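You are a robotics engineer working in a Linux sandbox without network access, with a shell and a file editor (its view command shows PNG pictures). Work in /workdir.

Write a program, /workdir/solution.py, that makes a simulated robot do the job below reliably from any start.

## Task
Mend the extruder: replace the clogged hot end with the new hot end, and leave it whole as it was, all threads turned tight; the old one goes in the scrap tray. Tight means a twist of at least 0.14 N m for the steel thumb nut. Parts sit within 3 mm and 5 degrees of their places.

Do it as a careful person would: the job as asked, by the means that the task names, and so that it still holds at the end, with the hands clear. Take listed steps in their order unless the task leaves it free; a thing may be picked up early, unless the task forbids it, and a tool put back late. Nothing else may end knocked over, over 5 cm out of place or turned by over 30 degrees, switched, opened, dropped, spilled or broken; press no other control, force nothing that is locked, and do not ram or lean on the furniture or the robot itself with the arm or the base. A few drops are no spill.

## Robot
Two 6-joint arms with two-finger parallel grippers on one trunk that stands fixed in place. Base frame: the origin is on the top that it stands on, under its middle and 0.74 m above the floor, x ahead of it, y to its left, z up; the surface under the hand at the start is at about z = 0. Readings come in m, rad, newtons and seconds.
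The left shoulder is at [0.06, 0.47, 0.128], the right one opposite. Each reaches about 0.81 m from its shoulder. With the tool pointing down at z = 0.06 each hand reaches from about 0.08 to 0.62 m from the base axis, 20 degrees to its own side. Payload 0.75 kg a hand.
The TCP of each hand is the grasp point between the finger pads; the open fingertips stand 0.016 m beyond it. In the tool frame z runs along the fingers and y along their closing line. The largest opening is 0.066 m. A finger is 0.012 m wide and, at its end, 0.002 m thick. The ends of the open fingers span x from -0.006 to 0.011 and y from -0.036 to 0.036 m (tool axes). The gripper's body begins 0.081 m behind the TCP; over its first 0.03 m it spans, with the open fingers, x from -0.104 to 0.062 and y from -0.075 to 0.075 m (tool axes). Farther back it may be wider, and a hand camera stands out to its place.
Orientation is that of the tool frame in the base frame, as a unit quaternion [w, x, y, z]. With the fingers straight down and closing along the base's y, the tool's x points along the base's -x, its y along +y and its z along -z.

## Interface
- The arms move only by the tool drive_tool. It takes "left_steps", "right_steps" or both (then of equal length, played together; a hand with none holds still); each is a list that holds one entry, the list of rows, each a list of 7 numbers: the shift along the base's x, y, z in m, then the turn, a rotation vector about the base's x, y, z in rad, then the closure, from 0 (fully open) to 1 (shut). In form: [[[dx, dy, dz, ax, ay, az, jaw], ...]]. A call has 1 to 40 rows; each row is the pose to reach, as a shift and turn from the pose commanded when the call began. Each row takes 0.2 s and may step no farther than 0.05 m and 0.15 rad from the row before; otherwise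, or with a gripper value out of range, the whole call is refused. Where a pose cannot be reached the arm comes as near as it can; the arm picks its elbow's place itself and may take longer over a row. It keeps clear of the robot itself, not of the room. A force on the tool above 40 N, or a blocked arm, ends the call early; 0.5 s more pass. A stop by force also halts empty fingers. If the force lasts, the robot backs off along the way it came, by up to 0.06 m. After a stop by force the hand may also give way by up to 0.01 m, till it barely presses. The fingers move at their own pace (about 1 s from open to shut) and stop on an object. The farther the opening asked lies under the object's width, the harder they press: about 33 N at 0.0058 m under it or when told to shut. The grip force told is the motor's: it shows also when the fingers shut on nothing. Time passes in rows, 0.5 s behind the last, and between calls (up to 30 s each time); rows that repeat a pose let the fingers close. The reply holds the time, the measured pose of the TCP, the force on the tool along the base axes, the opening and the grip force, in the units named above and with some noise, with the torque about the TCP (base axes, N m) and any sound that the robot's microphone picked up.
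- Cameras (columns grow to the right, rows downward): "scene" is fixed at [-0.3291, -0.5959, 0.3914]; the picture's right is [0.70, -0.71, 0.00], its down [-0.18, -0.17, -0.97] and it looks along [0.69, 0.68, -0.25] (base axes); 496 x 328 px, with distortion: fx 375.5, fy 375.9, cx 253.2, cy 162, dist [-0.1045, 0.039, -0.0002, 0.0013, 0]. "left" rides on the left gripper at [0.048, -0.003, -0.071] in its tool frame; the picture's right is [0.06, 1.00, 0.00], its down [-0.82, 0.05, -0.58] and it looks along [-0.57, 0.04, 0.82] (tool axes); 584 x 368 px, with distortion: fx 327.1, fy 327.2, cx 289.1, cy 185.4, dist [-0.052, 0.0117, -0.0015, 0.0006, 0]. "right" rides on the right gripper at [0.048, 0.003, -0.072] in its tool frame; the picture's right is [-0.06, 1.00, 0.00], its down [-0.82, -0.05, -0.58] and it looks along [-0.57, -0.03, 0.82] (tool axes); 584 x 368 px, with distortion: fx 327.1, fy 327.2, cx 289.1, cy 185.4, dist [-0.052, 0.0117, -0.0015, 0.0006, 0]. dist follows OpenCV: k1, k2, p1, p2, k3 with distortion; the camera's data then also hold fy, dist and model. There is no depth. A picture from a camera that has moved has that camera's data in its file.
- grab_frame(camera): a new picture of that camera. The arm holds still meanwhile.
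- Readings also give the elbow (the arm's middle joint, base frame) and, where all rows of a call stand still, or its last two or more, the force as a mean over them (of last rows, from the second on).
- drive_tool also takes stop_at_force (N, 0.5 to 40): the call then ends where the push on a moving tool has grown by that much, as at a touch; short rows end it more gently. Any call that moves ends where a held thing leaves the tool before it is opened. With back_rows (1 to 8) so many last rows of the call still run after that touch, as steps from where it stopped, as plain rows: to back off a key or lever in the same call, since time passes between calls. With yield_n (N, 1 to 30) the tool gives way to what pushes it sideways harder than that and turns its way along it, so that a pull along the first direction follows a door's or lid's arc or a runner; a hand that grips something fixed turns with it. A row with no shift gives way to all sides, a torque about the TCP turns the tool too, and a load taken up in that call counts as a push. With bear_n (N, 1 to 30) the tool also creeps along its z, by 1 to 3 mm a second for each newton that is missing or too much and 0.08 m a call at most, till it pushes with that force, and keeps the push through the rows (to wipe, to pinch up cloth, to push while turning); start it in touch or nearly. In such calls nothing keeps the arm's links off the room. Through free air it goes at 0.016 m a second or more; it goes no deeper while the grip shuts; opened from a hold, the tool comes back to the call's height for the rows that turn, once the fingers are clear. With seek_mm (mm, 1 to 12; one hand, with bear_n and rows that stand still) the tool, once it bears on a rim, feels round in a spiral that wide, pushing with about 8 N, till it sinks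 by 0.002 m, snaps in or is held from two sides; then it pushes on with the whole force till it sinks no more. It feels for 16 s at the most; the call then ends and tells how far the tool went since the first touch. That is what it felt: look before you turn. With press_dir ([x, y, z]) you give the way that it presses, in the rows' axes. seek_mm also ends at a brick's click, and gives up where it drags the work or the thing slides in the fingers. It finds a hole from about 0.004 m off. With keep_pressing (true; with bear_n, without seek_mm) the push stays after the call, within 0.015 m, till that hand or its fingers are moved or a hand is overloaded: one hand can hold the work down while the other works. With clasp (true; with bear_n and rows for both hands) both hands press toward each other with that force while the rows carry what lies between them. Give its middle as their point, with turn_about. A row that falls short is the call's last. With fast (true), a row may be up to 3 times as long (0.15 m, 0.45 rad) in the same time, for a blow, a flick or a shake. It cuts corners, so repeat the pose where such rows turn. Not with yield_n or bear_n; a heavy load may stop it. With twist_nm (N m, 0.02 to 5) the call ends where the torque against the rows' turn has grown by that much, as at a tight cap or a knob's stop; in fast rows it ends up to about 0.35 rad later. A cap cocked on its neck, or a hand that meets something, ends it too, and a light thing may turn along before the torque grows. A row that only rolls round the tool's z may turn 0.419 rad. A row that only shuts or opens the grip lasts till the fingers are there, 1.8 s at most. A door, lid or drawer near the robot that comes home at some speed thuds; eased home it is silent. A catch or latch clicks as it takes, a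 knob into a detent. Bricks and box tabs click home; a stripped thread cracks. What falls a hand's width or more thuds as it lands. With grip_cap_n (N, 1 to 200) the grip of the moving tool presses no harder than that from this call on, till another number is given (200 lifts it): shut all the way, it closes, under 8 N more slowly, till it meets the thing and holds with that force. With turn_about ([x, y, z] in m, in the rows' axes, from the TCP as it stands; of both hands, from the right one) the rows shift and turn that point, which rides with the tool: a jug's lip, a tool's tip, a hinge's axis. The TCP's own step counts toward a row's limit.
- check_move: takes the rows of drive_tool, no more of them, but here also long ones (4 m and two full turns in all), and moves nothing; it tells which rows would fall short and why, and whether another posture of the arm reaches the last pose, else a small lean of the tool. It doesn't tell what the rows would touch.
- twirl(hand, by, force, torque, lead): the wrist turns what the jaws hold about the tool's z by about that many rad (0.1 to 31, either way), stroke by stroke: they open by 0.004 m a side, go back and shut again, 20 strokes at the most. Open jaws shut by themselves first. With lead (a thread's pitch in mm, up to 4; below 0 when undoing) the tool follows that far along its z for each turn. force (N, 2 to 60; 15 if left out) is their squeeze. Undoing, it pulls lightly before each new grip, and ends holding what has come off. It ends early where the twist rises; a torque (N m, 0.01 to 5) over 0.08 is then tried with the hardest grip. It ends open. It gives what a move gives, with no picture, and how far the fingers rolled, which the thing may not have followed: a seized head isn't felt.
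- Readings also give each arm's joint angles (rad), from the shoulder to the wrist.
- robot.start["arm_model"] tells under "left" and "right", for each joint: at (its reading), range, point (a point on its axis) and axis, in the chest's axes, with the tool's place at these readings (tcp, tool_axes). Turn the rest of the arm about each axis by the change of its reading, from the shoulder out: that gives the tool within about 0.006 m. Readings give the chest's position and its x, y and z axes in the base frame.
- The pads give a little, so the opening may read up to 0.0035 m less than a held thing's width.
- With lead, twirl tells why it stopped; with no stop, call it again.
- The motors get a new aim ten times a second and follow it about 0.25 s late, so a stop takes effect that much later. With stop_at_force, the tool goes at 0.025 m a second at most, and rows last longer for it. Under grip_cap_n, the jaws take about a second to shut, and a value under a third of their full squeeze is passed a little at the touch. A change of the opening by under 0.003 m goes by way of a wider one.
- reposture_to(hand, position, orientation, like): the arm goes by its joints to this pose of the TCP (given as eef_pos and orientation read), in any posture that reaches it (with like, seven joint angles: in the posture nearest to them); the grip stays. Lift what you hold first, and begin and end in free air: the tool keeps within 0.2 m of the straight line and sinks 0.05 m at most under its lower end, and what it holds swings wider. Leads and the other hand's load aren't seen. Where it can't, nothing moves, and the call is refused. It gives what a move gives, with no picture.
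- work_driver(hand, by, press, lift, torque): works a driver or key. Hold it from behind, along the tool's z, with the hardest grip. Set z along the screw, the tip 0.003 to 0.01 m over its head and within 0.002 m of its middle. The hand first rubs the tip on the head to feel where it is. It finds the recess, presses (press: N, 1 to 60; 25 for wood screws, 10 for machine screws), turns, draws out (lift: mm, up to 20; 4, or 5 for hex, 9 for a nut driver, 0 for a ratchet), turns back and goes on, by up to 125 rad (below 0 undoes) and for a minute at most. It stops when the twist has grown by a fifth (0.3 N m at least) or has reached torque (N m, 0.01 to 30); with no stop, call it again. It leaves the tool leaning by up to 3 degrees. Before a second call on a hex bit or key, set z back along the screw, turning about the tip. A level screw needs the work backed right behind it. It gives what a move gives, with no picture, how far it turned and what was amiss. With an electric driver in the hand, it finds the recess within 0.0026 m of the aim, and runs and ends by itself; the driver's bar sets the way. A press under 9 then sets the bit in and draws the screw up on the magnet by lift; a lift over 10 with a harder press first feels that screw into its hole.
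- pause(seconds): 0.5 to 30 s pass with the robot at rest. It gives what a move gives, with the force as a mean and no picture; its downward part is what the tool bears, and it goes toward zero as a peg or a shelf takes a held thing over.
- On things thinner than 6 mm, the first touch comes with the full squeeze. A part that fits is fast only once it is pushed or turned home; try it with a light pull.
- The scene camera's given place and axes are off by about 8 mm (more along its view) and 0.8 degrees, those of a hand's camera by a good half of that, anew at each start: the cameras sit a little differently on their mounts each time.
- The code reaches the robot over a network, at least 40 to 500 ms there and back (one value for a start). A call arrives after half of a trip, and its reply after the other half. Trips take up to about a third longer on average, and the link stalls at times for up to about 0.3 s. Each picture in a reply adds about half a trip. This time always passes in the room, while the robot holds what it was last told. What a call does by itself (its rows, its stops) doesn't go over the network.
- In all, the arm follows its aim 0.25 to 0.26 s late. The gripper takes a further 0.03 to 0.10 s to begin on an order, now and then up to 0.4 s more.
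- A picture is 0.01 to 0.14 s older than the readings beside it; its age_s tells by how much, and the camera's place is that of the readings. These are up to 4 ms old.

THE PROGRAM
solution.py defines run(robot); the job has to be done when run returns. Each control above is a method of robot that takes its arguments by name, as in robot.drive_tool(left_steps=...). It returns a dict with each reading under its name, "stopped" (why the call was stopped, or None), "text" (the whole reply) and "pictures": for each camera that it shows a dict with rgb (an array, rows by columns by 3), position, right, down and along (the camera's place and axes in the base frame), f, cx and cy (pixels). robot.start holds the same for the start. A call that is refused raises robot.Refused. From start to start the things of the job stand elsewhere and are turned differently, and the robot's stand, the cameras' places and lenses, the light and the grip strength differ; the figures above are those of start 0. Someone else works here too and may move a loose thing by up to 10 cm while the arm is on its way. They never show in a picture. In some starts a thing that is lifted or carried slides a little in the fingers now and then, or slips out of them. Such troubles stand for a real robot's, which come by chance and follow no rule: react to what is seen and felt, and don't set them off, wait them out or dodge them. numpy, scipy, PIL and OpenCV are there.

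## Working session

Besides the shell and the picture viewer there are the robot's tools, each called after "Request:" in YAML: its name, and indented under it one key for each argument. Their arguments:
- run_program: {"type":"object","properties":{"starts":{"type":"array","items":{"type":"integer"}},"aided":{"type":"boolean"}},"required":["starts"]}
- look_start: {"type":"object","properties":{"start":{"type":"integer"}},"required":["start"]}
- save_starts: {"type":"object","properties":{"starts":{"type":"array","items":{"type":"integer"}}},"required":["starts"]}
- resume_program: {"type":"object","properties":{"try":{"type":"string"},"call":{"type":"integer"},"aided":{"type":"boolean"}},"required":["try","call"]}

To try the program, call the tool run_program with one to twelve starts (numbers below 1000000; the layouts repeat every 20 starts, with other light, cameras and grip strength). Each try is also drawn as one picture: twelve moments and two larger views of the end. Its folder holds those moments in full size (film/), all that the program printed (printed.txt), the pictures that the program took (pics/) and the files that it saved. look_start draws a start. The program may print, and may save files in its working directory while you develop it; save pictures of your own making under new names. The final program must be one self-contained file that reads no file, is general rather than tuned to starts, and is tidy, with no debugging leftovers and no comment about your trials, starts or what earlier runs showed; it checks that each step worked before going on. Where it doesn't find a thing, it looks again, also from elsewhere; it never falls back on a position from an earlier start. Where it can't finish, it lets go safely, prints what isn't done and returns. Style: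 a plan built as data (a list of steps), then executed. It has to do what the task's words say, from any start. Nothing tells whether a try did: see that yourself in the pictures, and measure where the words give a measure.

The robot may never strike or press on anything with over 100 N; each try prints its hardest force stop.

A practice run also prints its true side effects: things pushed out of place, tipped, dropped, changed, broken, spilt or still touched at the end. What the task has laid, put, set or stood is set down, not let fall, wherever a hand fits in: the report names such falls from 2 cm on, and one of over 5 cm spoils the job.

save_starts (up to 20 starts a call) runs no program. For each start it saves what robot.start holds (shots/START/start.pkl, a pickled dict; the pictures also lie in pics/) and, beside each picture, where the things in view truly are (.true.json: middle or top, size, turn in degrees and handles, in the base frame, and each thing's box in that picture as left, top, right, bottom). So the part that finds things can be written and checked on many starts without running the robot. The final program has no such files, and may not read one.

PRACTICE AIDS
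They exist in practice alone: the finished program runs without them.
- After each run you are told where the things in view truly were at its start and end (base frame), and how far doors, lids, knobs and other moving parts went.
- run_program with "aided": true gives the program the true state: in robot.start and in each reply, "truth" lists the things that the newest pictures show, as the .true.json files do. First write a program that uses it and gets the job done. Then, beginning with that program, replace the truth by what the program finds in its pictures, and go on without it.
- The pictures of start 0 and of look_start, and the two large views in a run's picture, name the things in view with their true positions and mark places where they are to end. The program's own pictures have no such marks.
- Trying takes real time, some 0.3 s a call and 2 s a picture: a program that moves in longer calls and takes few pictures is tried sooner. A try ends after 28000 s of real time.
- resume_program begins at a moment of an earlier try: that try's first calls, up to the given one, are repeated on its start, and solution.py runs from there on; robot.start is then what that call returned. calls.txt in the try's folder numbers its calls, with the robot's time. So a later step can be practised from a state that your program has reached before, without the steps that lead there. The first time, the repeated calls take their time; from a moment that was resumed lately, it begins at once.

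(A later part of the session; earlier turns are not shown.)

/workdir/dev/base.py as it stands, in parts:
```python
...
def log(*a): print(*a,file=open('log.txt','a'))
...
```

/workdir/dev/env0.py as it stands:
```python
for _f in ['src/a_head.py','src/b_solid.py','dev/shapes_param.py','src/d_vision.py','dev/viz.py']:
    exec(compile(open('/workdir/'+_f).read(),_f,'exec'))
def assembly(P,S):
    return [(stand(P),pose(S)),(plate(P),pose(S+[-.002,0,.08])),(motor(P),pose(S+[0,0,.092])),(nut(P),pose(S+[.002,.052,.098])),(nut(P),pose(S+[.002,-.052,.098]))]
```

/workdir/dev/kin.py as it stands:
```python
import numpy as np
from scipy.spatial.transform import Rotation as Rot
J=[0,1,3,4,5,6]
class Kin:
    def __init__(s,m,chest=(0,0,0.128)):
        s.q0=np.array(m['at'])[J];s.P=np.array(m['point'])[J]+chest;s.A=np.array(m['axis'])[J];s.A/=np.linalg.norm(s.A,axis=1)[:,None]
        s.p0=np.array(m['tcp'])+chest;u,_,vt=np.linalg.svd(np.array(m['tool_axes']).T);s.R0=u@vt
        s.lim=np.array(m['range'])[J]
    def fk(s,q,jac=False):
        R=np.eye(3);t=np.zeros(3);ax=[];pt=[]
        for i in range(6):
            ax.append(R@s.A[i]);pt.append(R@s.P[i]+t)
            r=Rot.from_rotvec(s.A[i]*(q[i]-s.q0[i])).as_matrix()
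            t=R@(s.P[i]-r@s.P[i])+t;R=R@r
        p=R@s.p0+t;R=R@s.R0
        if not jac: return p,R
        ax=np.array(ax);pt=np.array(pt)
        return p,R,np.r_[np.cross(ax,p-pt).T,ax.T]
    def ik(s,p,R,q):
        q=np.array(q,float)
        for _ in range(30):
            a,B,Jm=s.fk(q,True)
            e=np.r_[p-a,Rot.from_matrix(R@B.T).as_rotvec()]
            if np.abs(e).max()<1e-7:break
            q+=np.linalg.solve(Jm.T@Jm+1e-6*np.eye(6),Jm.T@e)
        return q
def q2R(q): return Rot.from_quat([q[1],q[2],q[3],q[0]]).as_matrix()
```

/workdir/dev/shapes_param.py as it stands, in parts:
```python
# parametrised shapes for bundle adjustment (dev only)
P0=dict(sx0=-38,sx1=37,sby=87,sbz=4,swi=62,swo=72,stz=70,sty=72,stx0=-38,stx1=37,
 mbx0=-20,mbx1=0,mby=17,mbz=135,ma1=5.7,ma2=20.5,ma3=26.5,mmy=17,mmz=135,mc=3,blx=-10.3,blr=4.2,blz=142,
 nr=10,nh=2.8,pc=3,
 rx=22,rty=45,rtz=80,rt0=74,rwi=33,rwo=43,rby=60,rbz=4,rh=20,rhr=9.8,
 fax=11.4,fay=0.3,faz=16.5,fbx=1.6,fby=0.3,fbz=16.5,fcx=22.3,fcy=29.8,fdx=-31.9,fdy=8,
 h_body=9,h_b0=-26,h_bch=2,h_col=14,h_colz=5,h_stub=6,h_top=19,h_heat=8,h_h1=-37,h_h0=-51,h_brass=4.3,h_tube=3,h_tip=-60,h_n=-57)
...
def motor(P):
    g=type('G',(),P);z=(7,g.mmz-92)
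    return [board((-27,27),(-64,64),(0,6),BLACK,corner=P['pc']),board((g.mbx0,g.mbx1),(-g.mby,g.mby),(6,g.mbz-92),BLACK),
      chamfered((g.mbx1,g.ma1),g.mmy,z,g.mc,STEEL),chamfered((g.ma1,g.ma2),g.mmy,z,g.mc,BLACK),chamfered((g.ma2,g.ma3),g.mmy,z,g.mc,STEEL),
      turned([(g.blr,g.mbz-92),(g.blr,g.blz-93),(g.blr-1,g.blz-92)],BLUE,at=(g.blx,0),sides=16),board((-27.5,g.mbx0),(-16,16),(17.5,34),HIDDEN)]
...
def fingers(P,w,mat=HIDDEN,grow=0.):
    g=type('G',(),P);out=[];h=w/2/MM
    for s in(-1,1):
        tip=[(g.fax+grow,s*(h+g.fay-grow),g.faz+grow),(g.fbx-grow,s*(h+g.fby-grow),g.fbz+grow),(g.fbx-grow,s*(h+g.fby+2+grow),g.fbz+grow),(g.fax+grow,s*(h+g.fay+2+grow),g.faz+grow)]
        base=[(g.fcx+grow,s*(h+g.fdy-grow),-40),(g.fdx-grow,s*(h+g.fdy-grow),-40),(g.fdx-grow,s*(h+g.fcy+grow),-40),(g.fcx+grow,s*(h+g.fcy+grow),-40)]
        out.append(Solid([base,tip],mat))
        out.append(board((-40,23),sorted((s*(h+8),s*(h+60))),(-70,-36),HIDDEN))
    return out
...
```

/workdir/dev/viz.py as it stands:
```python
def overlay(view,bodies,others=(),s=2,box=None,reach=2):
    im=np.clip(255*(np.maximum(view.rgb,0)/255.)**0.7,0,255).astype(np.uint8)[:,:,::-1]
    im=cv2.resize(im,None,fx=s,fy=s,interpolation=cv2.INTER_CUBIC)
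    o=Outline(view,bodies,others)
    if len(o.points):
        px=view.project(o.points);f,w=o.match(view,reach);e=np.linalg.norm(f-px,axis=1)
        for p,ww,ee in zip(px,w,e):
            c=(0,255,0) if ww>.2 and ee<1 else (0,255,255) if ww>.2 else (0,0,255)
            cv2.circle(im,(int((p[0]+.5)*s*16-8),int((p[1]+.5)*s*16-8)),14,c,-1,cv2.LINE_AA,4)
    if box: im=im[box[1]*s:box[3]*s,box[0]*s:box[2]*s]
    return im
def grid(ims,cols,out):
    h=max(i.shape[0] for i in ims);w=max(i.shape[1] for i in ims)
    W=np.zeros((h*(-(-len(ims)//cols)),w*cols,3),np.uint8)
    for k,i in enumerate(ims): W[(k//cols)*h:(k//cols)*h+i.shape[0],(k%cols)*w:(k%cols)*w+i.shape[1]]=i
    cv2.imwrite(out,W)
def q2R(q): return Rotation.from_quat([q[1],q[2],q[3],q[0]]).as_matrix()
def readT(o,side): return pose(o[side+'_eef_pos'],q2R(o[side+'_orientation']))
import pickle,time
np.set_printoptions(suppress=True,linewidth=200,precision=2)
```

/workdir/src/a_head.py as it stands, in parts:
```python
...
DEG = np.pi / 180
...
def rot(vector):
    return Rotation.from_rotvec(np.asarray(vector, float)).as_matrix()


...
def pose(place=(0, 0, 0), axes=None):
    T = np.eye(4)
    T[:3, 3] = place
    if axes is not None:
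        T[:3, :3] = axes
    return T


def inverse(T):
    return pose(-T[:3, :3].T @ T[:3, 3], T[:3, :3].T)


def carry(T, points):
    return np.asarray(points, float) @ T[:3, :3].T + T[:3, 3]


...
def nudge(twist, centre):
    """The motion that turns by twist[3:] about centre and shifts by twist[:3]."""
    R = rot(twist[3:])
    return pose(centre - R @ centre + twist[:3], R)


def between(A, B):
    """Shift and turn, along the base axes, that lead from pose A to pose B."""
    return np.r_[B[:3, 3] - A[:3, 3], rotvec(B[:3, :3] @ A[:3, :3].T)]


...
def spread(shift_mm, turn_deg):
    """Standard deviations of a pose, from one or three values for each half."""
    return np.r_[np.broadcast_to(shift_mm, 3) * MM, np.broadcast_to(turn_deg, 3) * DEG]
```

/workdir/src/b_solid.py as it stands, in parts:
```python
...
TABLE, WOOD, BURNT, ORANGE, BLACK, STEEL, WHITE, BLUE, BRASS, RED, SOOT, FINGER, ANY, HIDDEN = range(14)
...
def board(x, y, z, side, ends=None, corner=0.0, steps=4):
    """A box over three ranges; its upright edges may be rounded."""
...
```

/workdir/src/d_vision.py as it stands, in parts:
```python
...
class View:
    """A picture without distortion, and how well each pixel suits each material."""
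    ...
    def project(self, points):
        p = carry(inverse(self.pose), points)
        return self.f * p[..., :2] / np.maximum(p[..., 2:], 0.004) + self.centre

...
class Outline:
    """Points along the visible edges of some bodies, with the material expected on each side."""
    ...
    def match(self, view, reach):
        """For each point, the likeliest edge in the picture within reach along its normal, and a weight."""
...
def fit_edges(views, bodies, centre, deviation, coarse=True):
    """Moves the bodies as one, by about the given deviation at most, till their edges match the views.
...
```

View /workdir/pics/m.png

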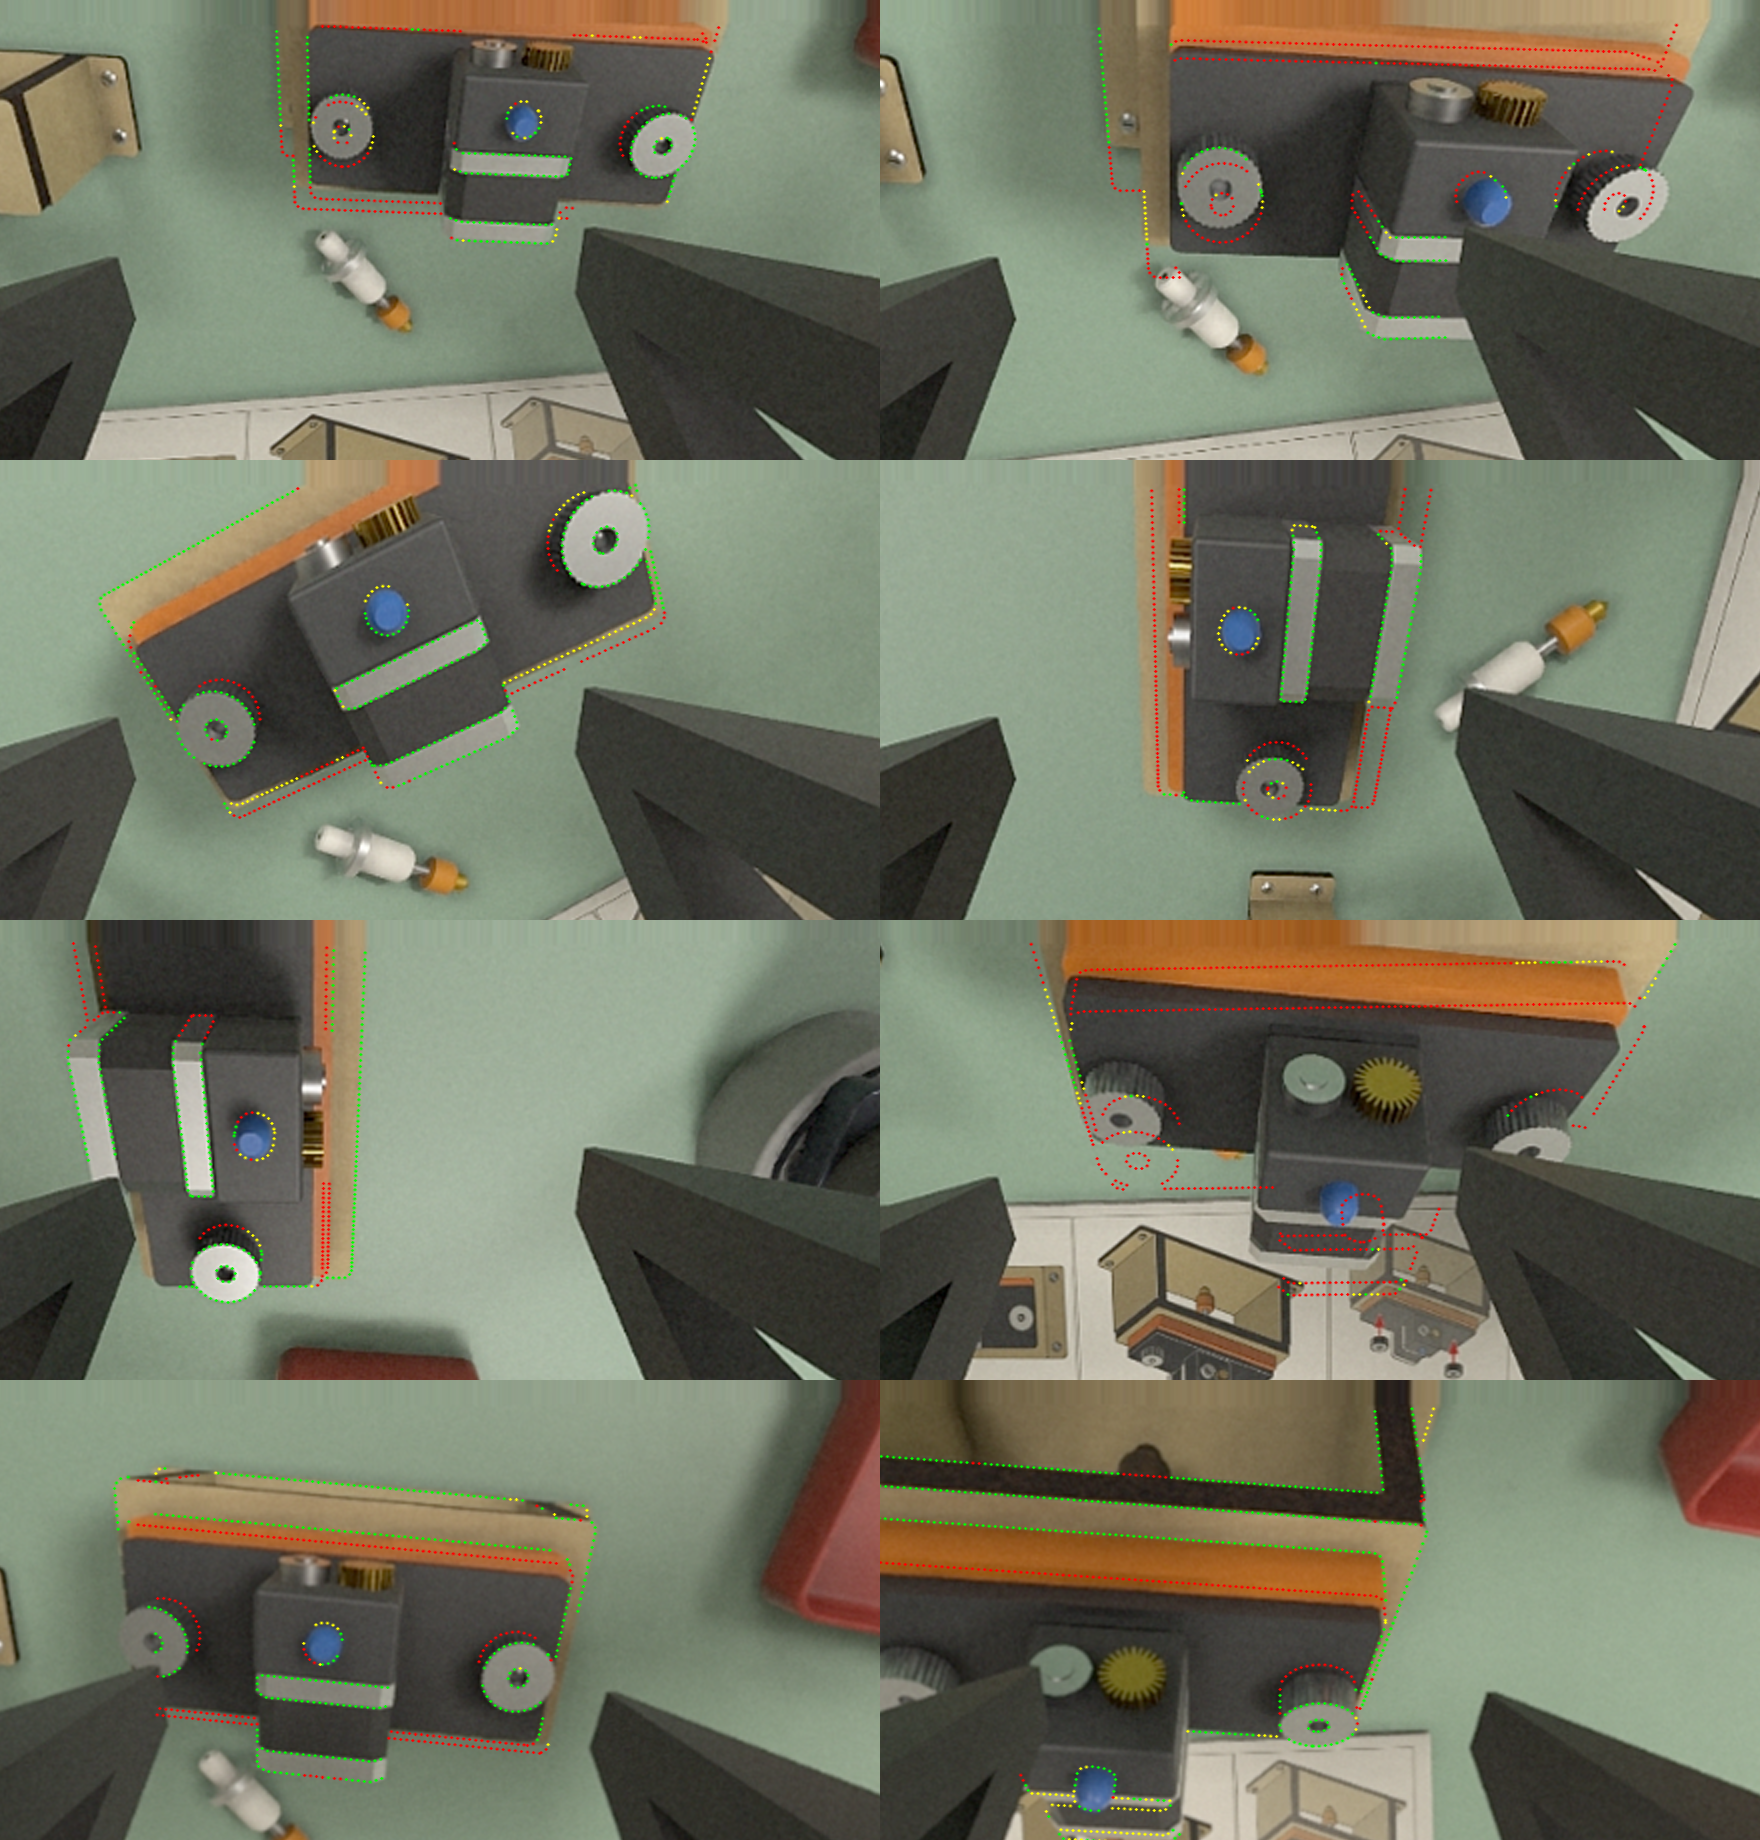

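```bash
cd /workdir; python3 - <<'E'
s=open('dev/shapes_param.py').read()
s=s.replace("return [board((-27,27),(-64,64),(0,6),BLACK,corner=P['pc'])","return [board((g.m0,g.m1),(-g.my,g.my),(0,6),BLACK,corner=P['pc'])").replace("P0=dict(","P0=dict(m0=-23.5,m1=27,my=64,").replace("sx1=37","sx1=34").replace("stx1=37","stx1=34")
open('dev/shapes_param.py','w').write(s)
E
cat > dev/ba.py <<'E'
# bundle adjustment of shape parameters; items: dict(view, build(P)->bodies, others, centre)
def pts_of(bodies,src):
    out=np.zeros((len(src),3));key=src[:,0]*1000+src[:,1]
    for k in np.unique(key):
        m=key==k;sol,T=bodies[int(k//1000)];so=sol[int(k%1000)]
        e=carry(T,so.corners[so.edges[src[m,2].astype(int)]]);out[m]=e[:,0]+src[m,3:]*(e[:,1]-e[:,0])
    return out
def ba_step(items,P,names,reach,sig=3.0,dev=spread(10,5)):
    H=np.eye(len(names))/sig**2;g=np.zeros(len(names));back=[];cache={};allr=[]
    for it in items:
        v=it['view'];key=it['key']
        if key not in cache: cache[key]=[it['build'](P)]+[it['build']({**P,n:P[n]+0.05}) for n in names]
        Bs=cache[key];o=Outline(v,Bs[0],it['others']())
        if len(o.points)<20: continue
        found,w=o.match(v,reach);loc=carry(inverse(v.pose),o.points);n=o.normals
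        pull=np.c_[n,-(n*loc[:,:2]).sum(1)/loc[:,2]]*v.f/loc[:,2:]@v.pose[:3,:3].T
        A=np.c_[pull,np.cross(o.points-it['centre'],pull)]
        Bm=np.array([((pts_of(b,o.source)-o.points)*pull).sum(1)/0.05 for b in Bs[1:]]).T
        e=((found-v.project(o.points))*n).sum(1);sc=max(reach/3,.5);W=w/(1+(e/sc)**2)**2
        it['share']=((np.abs(e)<1)&(w>.2)).mean();allr+=list(e[w>.2])
        AA=(A.T*W)@A+np.diag(dev**-2.);AB=(A.T*W)@Bm;Ae=(A.T*W)@e;iA=np.linalg.inv(AA)
        H+=(Bm.T*W)@Bm-AB.T@iA@AB;g+=(Bm.T*W)@e-AB.T@iA@Ae;back.append((it,iA,AB,Ae))
    d=np.linalg.solve(H,g)
    for it,iA,AB,Ae in back: it['view'].pose=inverse(nudge(iA@(Ae-AB@d),it['centre']))@it['view'].pose
    for n,x in zip(names,d): P[n]=round(float(P[n]+x),2)
    print('reach',reach,'med',np.median(np.abs(allr)).round(3),'share',np.mean([it.get('share',0) for it in items]).round(3),flush=True)
    return np.sqrt(np.diag(np.linalg.inv(H)))
E
cat > dev/t2.py <<'E'
exec(open('dev/env0.py').read());exec(open('dev/ba.py').read())
P=dict(P0);items=[]
for st in (2,11,6):
    am,T,L=pickle.load(open(f'runs/006_start{st}/log.pkl','rb'))
    S=np.array(T['motor unit']['centre']);S[2]=0;corr={}
    for i,(side,o,p) in enumerate(L):
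        if i%28 in(1,2,3,4,5): continue
        v=View(p);raw=v.pose.copy();mount=inverse(readT(o,side))@raw;fs=fingers(P0,o[side+'_gripper_width'],grow=4)
        v.pose=raw@corr.get(side,np.eye(4)) if False else raw
        it=dict(view=v,key=st,build=lambda P,S=S:assembly(P,S),others=lambda v=v,fs=fs,mount=mount:[(fs,v.pose@inverse(mount))],centre=S+[0,0,.1],st=st,i=i,side=side,o=o,mount=mount,S=S)
        for k in range(2):
            f=fit_edges([(v,it['others']())],assembly(P,S),it['centre'],spread(7,3.5),coarse=True);v.pose=inverse(f.motion)@v.pose
            if f.share>.6:break
        it['share']=f.share;v.suits=v.suits.astype(np.float16);del v.tint;items.append(it)
print(np.array([it['share'] for it in items]))
names='m0 m1 my sx0 sx1 sby sbz swi swo stz sty stx0 stx1 mbx1 mbz ma1 ma2 ma3 mmy mmz mc blx blr blz nr nh pc'.split()
good=[it for it in items if it['share']>.45]
for r in (6,5,4,3,2,2): sd=ba_step(good,P,names,r)
print({n:(P[n],round(float(s),2)) for n,s in zip(names,sd)})
pickle.dump((P,[{**{k:it[k] for k in('st','i','side','o','mount','S','share')},'pose':it['view'].pose} for it in items]),open('dev/ba1.pkl','wb'))
grid([overlay(it['view'],it['build'](P),it['others'](),box=(120,0,560,230)) for it in good[::len(good)//6][:6]],2,'pics/m.png')
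E
time python3 dev/t2.py
```

```text
Still running in the background as job /tmp/bash_jobs.1000/1ab10e64c471 (pid 1436).
```

View /workdir/pics/m.png

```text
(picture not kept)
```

```bash
J=/tmp/bash_jobs.1000/1ab10e64c471; cat $J/stdout $J/stderr; cat $J/rc; free -m; ps aux --sort=-%cpu | head -4 | cut -c1-160
```

```text
[0.77 0.55 0.68 0.68 0.63 0.9  0.85 0.83 0.87 0.86 0.84 0.69 0.6  0.73 0.88 0.69 0.76 0.75 0.65 0.69 0.69 0.73 0.67 0.75 0.75 0.75 0.53 0.53 0.81 0.71 0.86 0.9  0.91 0.85 0.76 0.8  0.5  0.75 0.7
 0.71 0.67 0.64 0.63 0.66 0.66 0.65 0.69 0.52 0.6  0.68 0.63 0.86 0.77 0.84 0.83 0.82 0.84 0.63 0.56 0.62 0.68 0.42 0.59 0.62 0.59 0.61 0.61 0.63 0.6  0.75 0.74 0.76 0.56 0.52 0.78 0.63 0.77 0.66
 0.64 0.68 0.73 0.79 0.49 0.78 0.71 0.79 0.53 0.47 0.49 0.53 0.52 0.51 0.57 0.64 0.56 0.63 0.74 0.8  0.84 0.77 0.79 0.76 0.8  0.6  0.61 0.64 0.76 0.66 0.69 0.52 0.53 0.54 0.52 0.51 0.53 0.66 0.52
 0.77 0.64 0.64 0.64 0.63 0.66 0.66 0.58 0.61 0.58 0.54 0.53 0.51 0.68 0.71 0.65 0.61 0.56 0.53 0.54 0.53]
reach 6 med 0.295 share 0.663
reach 5 med 0.148 share 0.754
reach 4 med 0.135 share 0.757
reach 3 med 0.132 share 0.759
reach 2 med 0.129 share 0.761
reach 2 med 0.127 share 0.76
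{'m0': (-23.97, 0.02), 'm1': (25.9, 0.02), 'my': (63.98, 0.01), 'sx0': (-38.01, 0.04), 'sx1': (33.86, 0.21), 'sby': (87.97, 0.09), 'sbz': (5.1, 0.38), 'swi': (62.16, 0.04), 'swo': (71.87, 0.05), 'stz': (70.35, 0.03), 'sty': (72.07, 0.02), 'stx0': (-38.14, 0.01), 'stx1': (33.87, 0.04), 'mbx1': (-0.24, 0.03), 'mbz': (134.32, 0.06), 'ma1': (6.03, 0.03), 'ma2': (20.87, 0.03), 'ma3': (26.96, 0.03), 'mmy': (17.47, 0.02), 'mmz': (133.68, 0.04), 'mc': (3.0, 0.04), 'blx': (-9.82, 0.04), 'blr': (3.87, 0.02), 'blz': (141.18, 0.1), 'nr': (9.89, 0.01), 'nh': (2.61, 0.02), 'pc': (3.07, 0.05)}

real	11m2.373s
user	9m16.499s
sys	0m2.889s
0
               total        used        free      shared  buff/cache   available
Mem:            3984         247        3836          13          48        3736
Swap:              0           0           0
USER       PID %CPU %MEM    VSZ   RSS TTY      STAT START   TIME COMMAND
root         1  0.4  0.3  65000 12700 ?        S<Ll 12:22   0:11 /process_api --firecracker-init --addr 0.0.0.0:2024 --max-ws-buffer-size 32768 --block-local-co
root        43  0.0  0.0      0     0 ?        SN   12:22   0:01 [khugepaged]
```

```bash
cd /workdir
cat > dev/t3.py <<'E'
exec(open('dev/env0.py').read())
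import sys; sys.path.insert(0,'dev')
from kin import Kin,J
from scipy.optimize import least_squares
P,items=pickle.load(open('dev/ba1.pkl','rb'))
for st in (2,11,6):
  am,T,_=pickle.load(open(f'runs/006_start{st}/log.pkl','rb'))
  for side in('right','left'):
    k=Kin(am[side]);its=[i for i in items if i['st']==st and i['side']==side]
    Q=[]
    for it in its:
        Tr=readT(it['o'],side);Q.append(k.ik(Tr[:3,3],Tr[:3,:3],np.array(it['o'][side+'_joint angles'])[J]))
    def res(x):
        r=[]
        for it,q in zip(its,Q):
            p,R=k.fk(q+x[:6]);C=pose(p,R)@pose(x[6:9],rot(x[9:12]))@it['mount']
            r.append(between(C@inverse(it['mount']),it['pose']@inverse(it['mount']))/spread(1,1))
        return np.array(r)
    s=least_squares(lambda x:np.r_[(res(x)*[1,1,1,3,3,3]).ravel(),x[:6]/.05,x[6:]/spread(3,.4)],np.zeros(12),loss='soft_l1',x_scale=.01)
    r=res(s.x);print(st,side,'dq deg',s.x[:6]/DEG,'mount',s.x[6:]/spread(1,1),'rms',r.std(0))
    if st==11 or (st==2 and side=='right'):
        for it,rr,q in zip(its,r,Q): print('   ',it['i']%28,rr,round(it['share'],2),q)
E
OMP_NUM_THREADS=1 python3 dev/t3.py
```

```text
2 right dq deg [-0.18 -1.05  1.27  4.1  -2.45  0.1 ] mount [-5.62  0.41  1.42 -0.13  0.42  0.  ] rms [0.57 0.61 0.43 0.12 0.11 0.11]
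    0 [-0.31 -0.85  0.03  0.07  0.   -0.04] 0.86 [ 1.4   0.11  1.32 -0.01  1.71  1.39]
    6 [-0.21  0.57  0.78  0.01 -0.09 -0.03] 0.64 [ 1.4  -0.01  1.7  -0.04  1.32  1.41]
    7 [-0.37  0.49  0.43 -0.07  0.06 -0.11] 0.79 [ 1.48  0.06  1.58 -0.15  1.47  1.48]
    8 [ 0.16 -0.08  0.22 -0.02 -0.05 -0.07] 0.82 [ 1.38  0.08  1.56 -0.06  1.41  1.39]
    9 [ 0.05 -0.5  -0.55 -0.01  0.11 -0.04] 0.68 [ 1.45  0.27  1.28 -0.09  1.66  1.44]
    10 [ 0.59 -0.49 -0.08  0.24  0.01  0.1 ] 0.94 [1.3  0.15 1.47 0.15 1.44 1.78]
    11 [-0.15 -1.07 -0.72  0.26  0.2   0.05] 0.95 [1.31 0.25 1.34 0.1  1.7  2.31]
    12 [ 0.24  0.12 -0.43  0.06 -0.07  0.02] 0.9 [1.39 0.22 1.35 0.03 1.54 2.96]
    13 [-0.05  0.01 -0.6  -0.1  -0.06  0.01] 0.91 [1.39 0.22 1.36 0.01 1.53 3.06]
    14 [-0.02 -0.01 -0.63 -0.09 -0.04  0.02] 0.91 [1.39 0.22 1.36 0.01 1.53 3.06]
    15 [-0.05 -1.04 -0.56  0.18  0.06  0.02] 0.89 [1.36 0.22 1.29 0.07 1.73 2.94]
    16 [ 0.01  0.18  0.4   0.01 -0.02 -0.04] 0.82 [ 1.38  0.06  1.59 -0.05  1.41  1.39]
    17 [-0.49  0.66  0.71 -0.   -0.08 -0.  ] 0.64 [1.43 0.03 1.55 0.03 1.5  0.94]
    18 [ 0.16 -0.17 -0.33  0.03 -0.1   0.07] 0.78 [1.39 0.24 1.28 0.12 1.61 0.4 ]
    19 [ 0.41 -0.19 -0.13  0.14 -0.05  0.11] 0.91 [ 1.36  0.21  1.34  0.15  1.59 -0.2 ]
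    20 [-1.57  1.02  0.47 -0.2  -0.3  -0.34] 0.8 [ 1.71  0.17  1.6  -0.46  1.47  1.79]
    21 [-2.03  1.58  0.58 -0.25 -0.26 -0.33] 0.84 [ 1.73  0.1   1.72 -0.46  1.46  1.82]
    22 [ 0.03 -0.17 -0.16  0.13  0.1   0.  ] 0.83 [1.35 0.15 1.49 0.02 1.52 1.35]
    23 [ 0.06 -0.34 -0.17  0.09  0.07 -0.  ] 0.83 [1.35 0.14 1.51 0.02 1.52 1.35]
    24 [ 0.11 -0.33 -0.08  0.12  0.07  0.01] 0.82 [1.35 0.15 1.51 0.02 1.52 1.35]
    25 [ 0.12 -0.25 -0.05  0.1   0.06 -0.  ] 0.85 [1.34 0.13 1.52 0.02 1.52 1.35]
    26 [ 0.01 -0.28  0.02  0.06  0.09 -0.01] 0.85 [1.34 0.13 1.49 0.02 1.53 1.35]
    27 [ 0.24 -0.2  -0.05  0.09  0.11  0.02] 0.84 [1.35 0.14 1.51 0.02 1.52 1.36]
2 left dq deg [-0.81 -0.74  0.88  3.87 -1.59  2.12] mount [-1.49  0.57  2.08  0.13  0.01 -0.03] rms [0.34 0.3  0.28 0.08 0.09 0.04]
11 right dq deg [ 1.56  1.02 -1.44 -4.53  0.61 -5.27] mount [-4.17  1.9  -0.11 -0.05  0.16 -0.05] rms [0.77 0.31 0.57 0.09 0.46 0.07]
    0 [ 0.14  0.05 -0.08  0.03 -0.03 -0.08] 0.81 [1.16 0.24 1.15 0.   1.76 1.16]
    6 [-0.42 -0.18 -0.68 -0.04 -0.06  0.02] 0.73 [1.14 0.08 1.6  0.   1.33 1.14]
    7 [-0.04 -0.29 -0.23  0.03  0.04  0.08] 0.72 [ 1.22  0.13  1.48 -0.13  1.46  1.22]
    8 [-0.14 -0.21  0.21  0.05  0.03  0.03] 0.87 [ 1.14  0.19  1.42 -0.03  1.44  1.14]
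    9 [ 0.47  0.64  0.84 -0.05  0.04 -0.07] 0.71 [ 1.24  0.36  1.16 -0.1   1.68  1.23]
    10 [ 0.04 -0.16 -0.14  0.01  0.02 -0.06] 0.88 [1.07 0.3  1.26 0.18 1.54 1.57]
    11 [ 0.04  0.34  0.2  -0.01  0.03 -0.07] 0.83 [1.11 0.39 1.13 0.07 1.79 2.11]
    12 [ 0.14 -0.03 -0.16 -0.04  0.   -0.03] 0.92 [1.16 0.33 1.2  0.05 1.59 2.73]
    13 [ 0.03  0.1   0.07 -0.08 -0.05  0.02] 0.87 [ 1.18  0.33  1.19 -0.03  1.59  3.06]
    14 [ 0.03  0.08  0.08 -0.08 -0.05  0.02] 0.88 [ 1.18  0.33  1.18 -0.03  1.59  3.06]
    15 [ 0.09  0.49  0.01 -0.08 -0.01 -0.09] 0.88 [1.14 0.36 1.1  0.05 1.81 2.73]
    16 [-0.19 -0.16 -0.54  0.01  0.02  0.06] 0.83 [ 1.14  0.17  1.47 -0.03  1.41  1.15]
    17 [ 0.16 -0.05 -0.34 -0.04 -0.03 -0.05] 0.63 [1.18 0.12 1.46 0.05 1.51 0.68]
    18 [ 0.11  0.38  0.67  0.05  0.01 -0.04] 0.78 [1.17 0.36 1.13 0.12 1.67 0.18]
    19 [-0.29  0.41  0.24  0.04 -0.02 -0.05] 0.71 [ 1.14  0.33  1.19  0.16  1.64 -0.42]
    20 [ 3.62  0.92  2.28 -0.38  2.24  0.06] 0.42 [ 1.47  0.17  1.61 -0.48  1.35  1.57]
    21 [ 0.25 -0.13  0.27 -0.08  0.18  0.22] 0.69 [ 1.47  0.09  1.73 -0.49  1.33  1.58]
    22 [-0.23 -0.18 -0.22  0.04 -0.04 -0.02] 0.73 [1.12 0.28 1.34 0.02 1.57 1.12]
    23 [-0.08 -0.06 -0.32  0.01 -0.04 -0.02] 0.73 [1.12 0.25 1.36 0.02 1.55 1.13]
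    24 [-0.37 -0.07 -0.05 -0.02 -0.02 -0.02] 0.74 [1.12 0.27 1.35 0.02 1.56 1.13]
    25 [-0.18 -0.11  0.07 -0.   -0.03  0.  ] 0.74 [1.12 0.25 1.37 0.02 1.55 1.12]
    26 [-0.26 -0.14 -0.09  0.04 -0.06 -0.02] 0.75 [1.12 0.25 1.35 0.02 1.56 1.12]
    27 [-0.16 -0.02 -0.05  0.    0.    0.  ] 0.73 [1.12 0.25 1.36 0.02 1.55 1.12]
11 left dq deg [-0.77 -0.32  0.58  2.32 -0.35  0.22] mount [ 4.09 -2.76 -0.79 -0.17 -0.21 -0.  ] rms [0.15 0.28 0.23 0.08 0.05 0.05]
    0 [-0.    0.33  0.2  -0.02  0.02 -0.01] 0.82 [ 1.22  0.66  0.45 -0.    2.02  1.21]
    6 [-0.18 -0.07  0.03  0.02  0.09 -0.06] 0.74 [1.18 0.66 0.64 0.12 1.82 1.21]
    7 [ 0.09 -0.05  0.04  0.03  0.03 -0.02] 0.84 [ 1.29  0.41  1.14 -0.04  1.56  1.29]
    8 [ 0.07 -0.14  0.22 -0.01  0.06 -0.03] 0.65 [ 1.23  0.51  0.92 -0.02  1.55  1.24]
    9 [-0.2  -0.13 -0.15  0.08  0.03 -0.03] 0.62 [1.23 0.72 0.52 0.08 1.89 1.25]
    10 [-0.24 -0.43  0.27 -0.05  0.02 -0.02] 0.79 [1.19 0.84 0.24 0.07 2.13 1.72]
    11 [ 0.06  0.04 -0.36  0.05 -0.03  0.12] 0.78 [ 1.3   0.72  0.62 -0.14  1.96  2.25]
    12 [ 0.35 -0.98  0.32  0.19  0.11  0.07] 0.82 [ 1.28  0.88  0.26 -0.05  2.13  2.59]
    13 [-0.14  0.1  -0.24  0.    0.    0.05] 0.77 [ 1.28  0.77  0.5  -0.04  1.99  3.06]
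    14 [-0.12  0.24 -0.25  0.06 -0.03  0.08] 0.77 [ 1.28  0.76  0.52 -0.04  1.97  3.06]
    15 [-0.23 -0.31 -0.2   0.08  0.02  0.03] 0.75 [ 1.27  0.6   0.79 -0.02  1.68  2.84]
    16 [ 0.15 -0.3   0.48  0.02  0.01 -0.03] 0.81 [1.21 0.81 0.26 0.12 2.19 1.4 ]
    17 [ 0.09 -0.01 -0.17  0.05  0.06  0.  ] 0.84 [ 1.2   0.74  0.47 -0.01  2.02  0.7 ]
    18 [-0.05 -0.15 -0.19  0.07 -0.07 -0.03] 0.6 [1.26 0.47 1.03 0.05 1.57 0.26]
    19 [-0.14  0.38 -0.48 -0.2  -0.08  0.  ] 0.86 [ 1.24  0.74  0.46 -0.09  1.94 -0.37]
    20 [ 0.29  0.21  0.21 -0.14 -0.12 -0.07] 0.8 [ 1.5   0.44  1.23 -0.49  1.44  1.54]
    21 [ 0.1   0.08  0.22 -0.09 -0.06 -0.02] 0.87 [ 1.5   0.34  1.41 -0.5   1.39  1.57]
    22 [ 0.11  0.05  0.11 -0.04  0.02 -0.01] 0.6 [1.2  0.57 0.91 0.   1.69 1.19]
    23 [ 0.02  0.21  0.18 -0.02  0.01 -0.02] 0.59 [1.2  0.53 0.93 0.   1.69 1.2 ]
    24 [ 0.12  0.08 -0.   -0.02 -0.   -0.02] 0.57 [1.2  0.54 0.92 0.   1.69 1.19]
    25 [ 0.12 -0.01  0.15 -0.02  0.03 -0.04] 0.6 [1.2  0.57 0.9  0.   1.7  1.2 ]
    26 [-0.02 -0.01 -0.03 -0.03  0.05 -0.03] 0.6 [1.2  0.56 0.92 0.   1.69 1.19]
    27 [ 0.12  0.12 -0.04  0.01  0.06 -0.02] 0.61 [1.2  0.55 0.93 0.   1.69 1.19]
6 right dq deg [ 1.02  0.05  0.07 -1.78 -0.67 -0.55] mount [ 6.55  2.19  1.55 -0.09 -0.09 -0.01] rms [0.15 0.31 0.19 0.06 0.06 0.04]
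6 left dq deg [ 0.68 -0.24  0.84  0.1  -3.11  1.18] mount [-0.65  1.11  3.21  0.17 -0.38 -0.02] rms [0.31 0.41 0.28 0.09 0.06 0.06]
```

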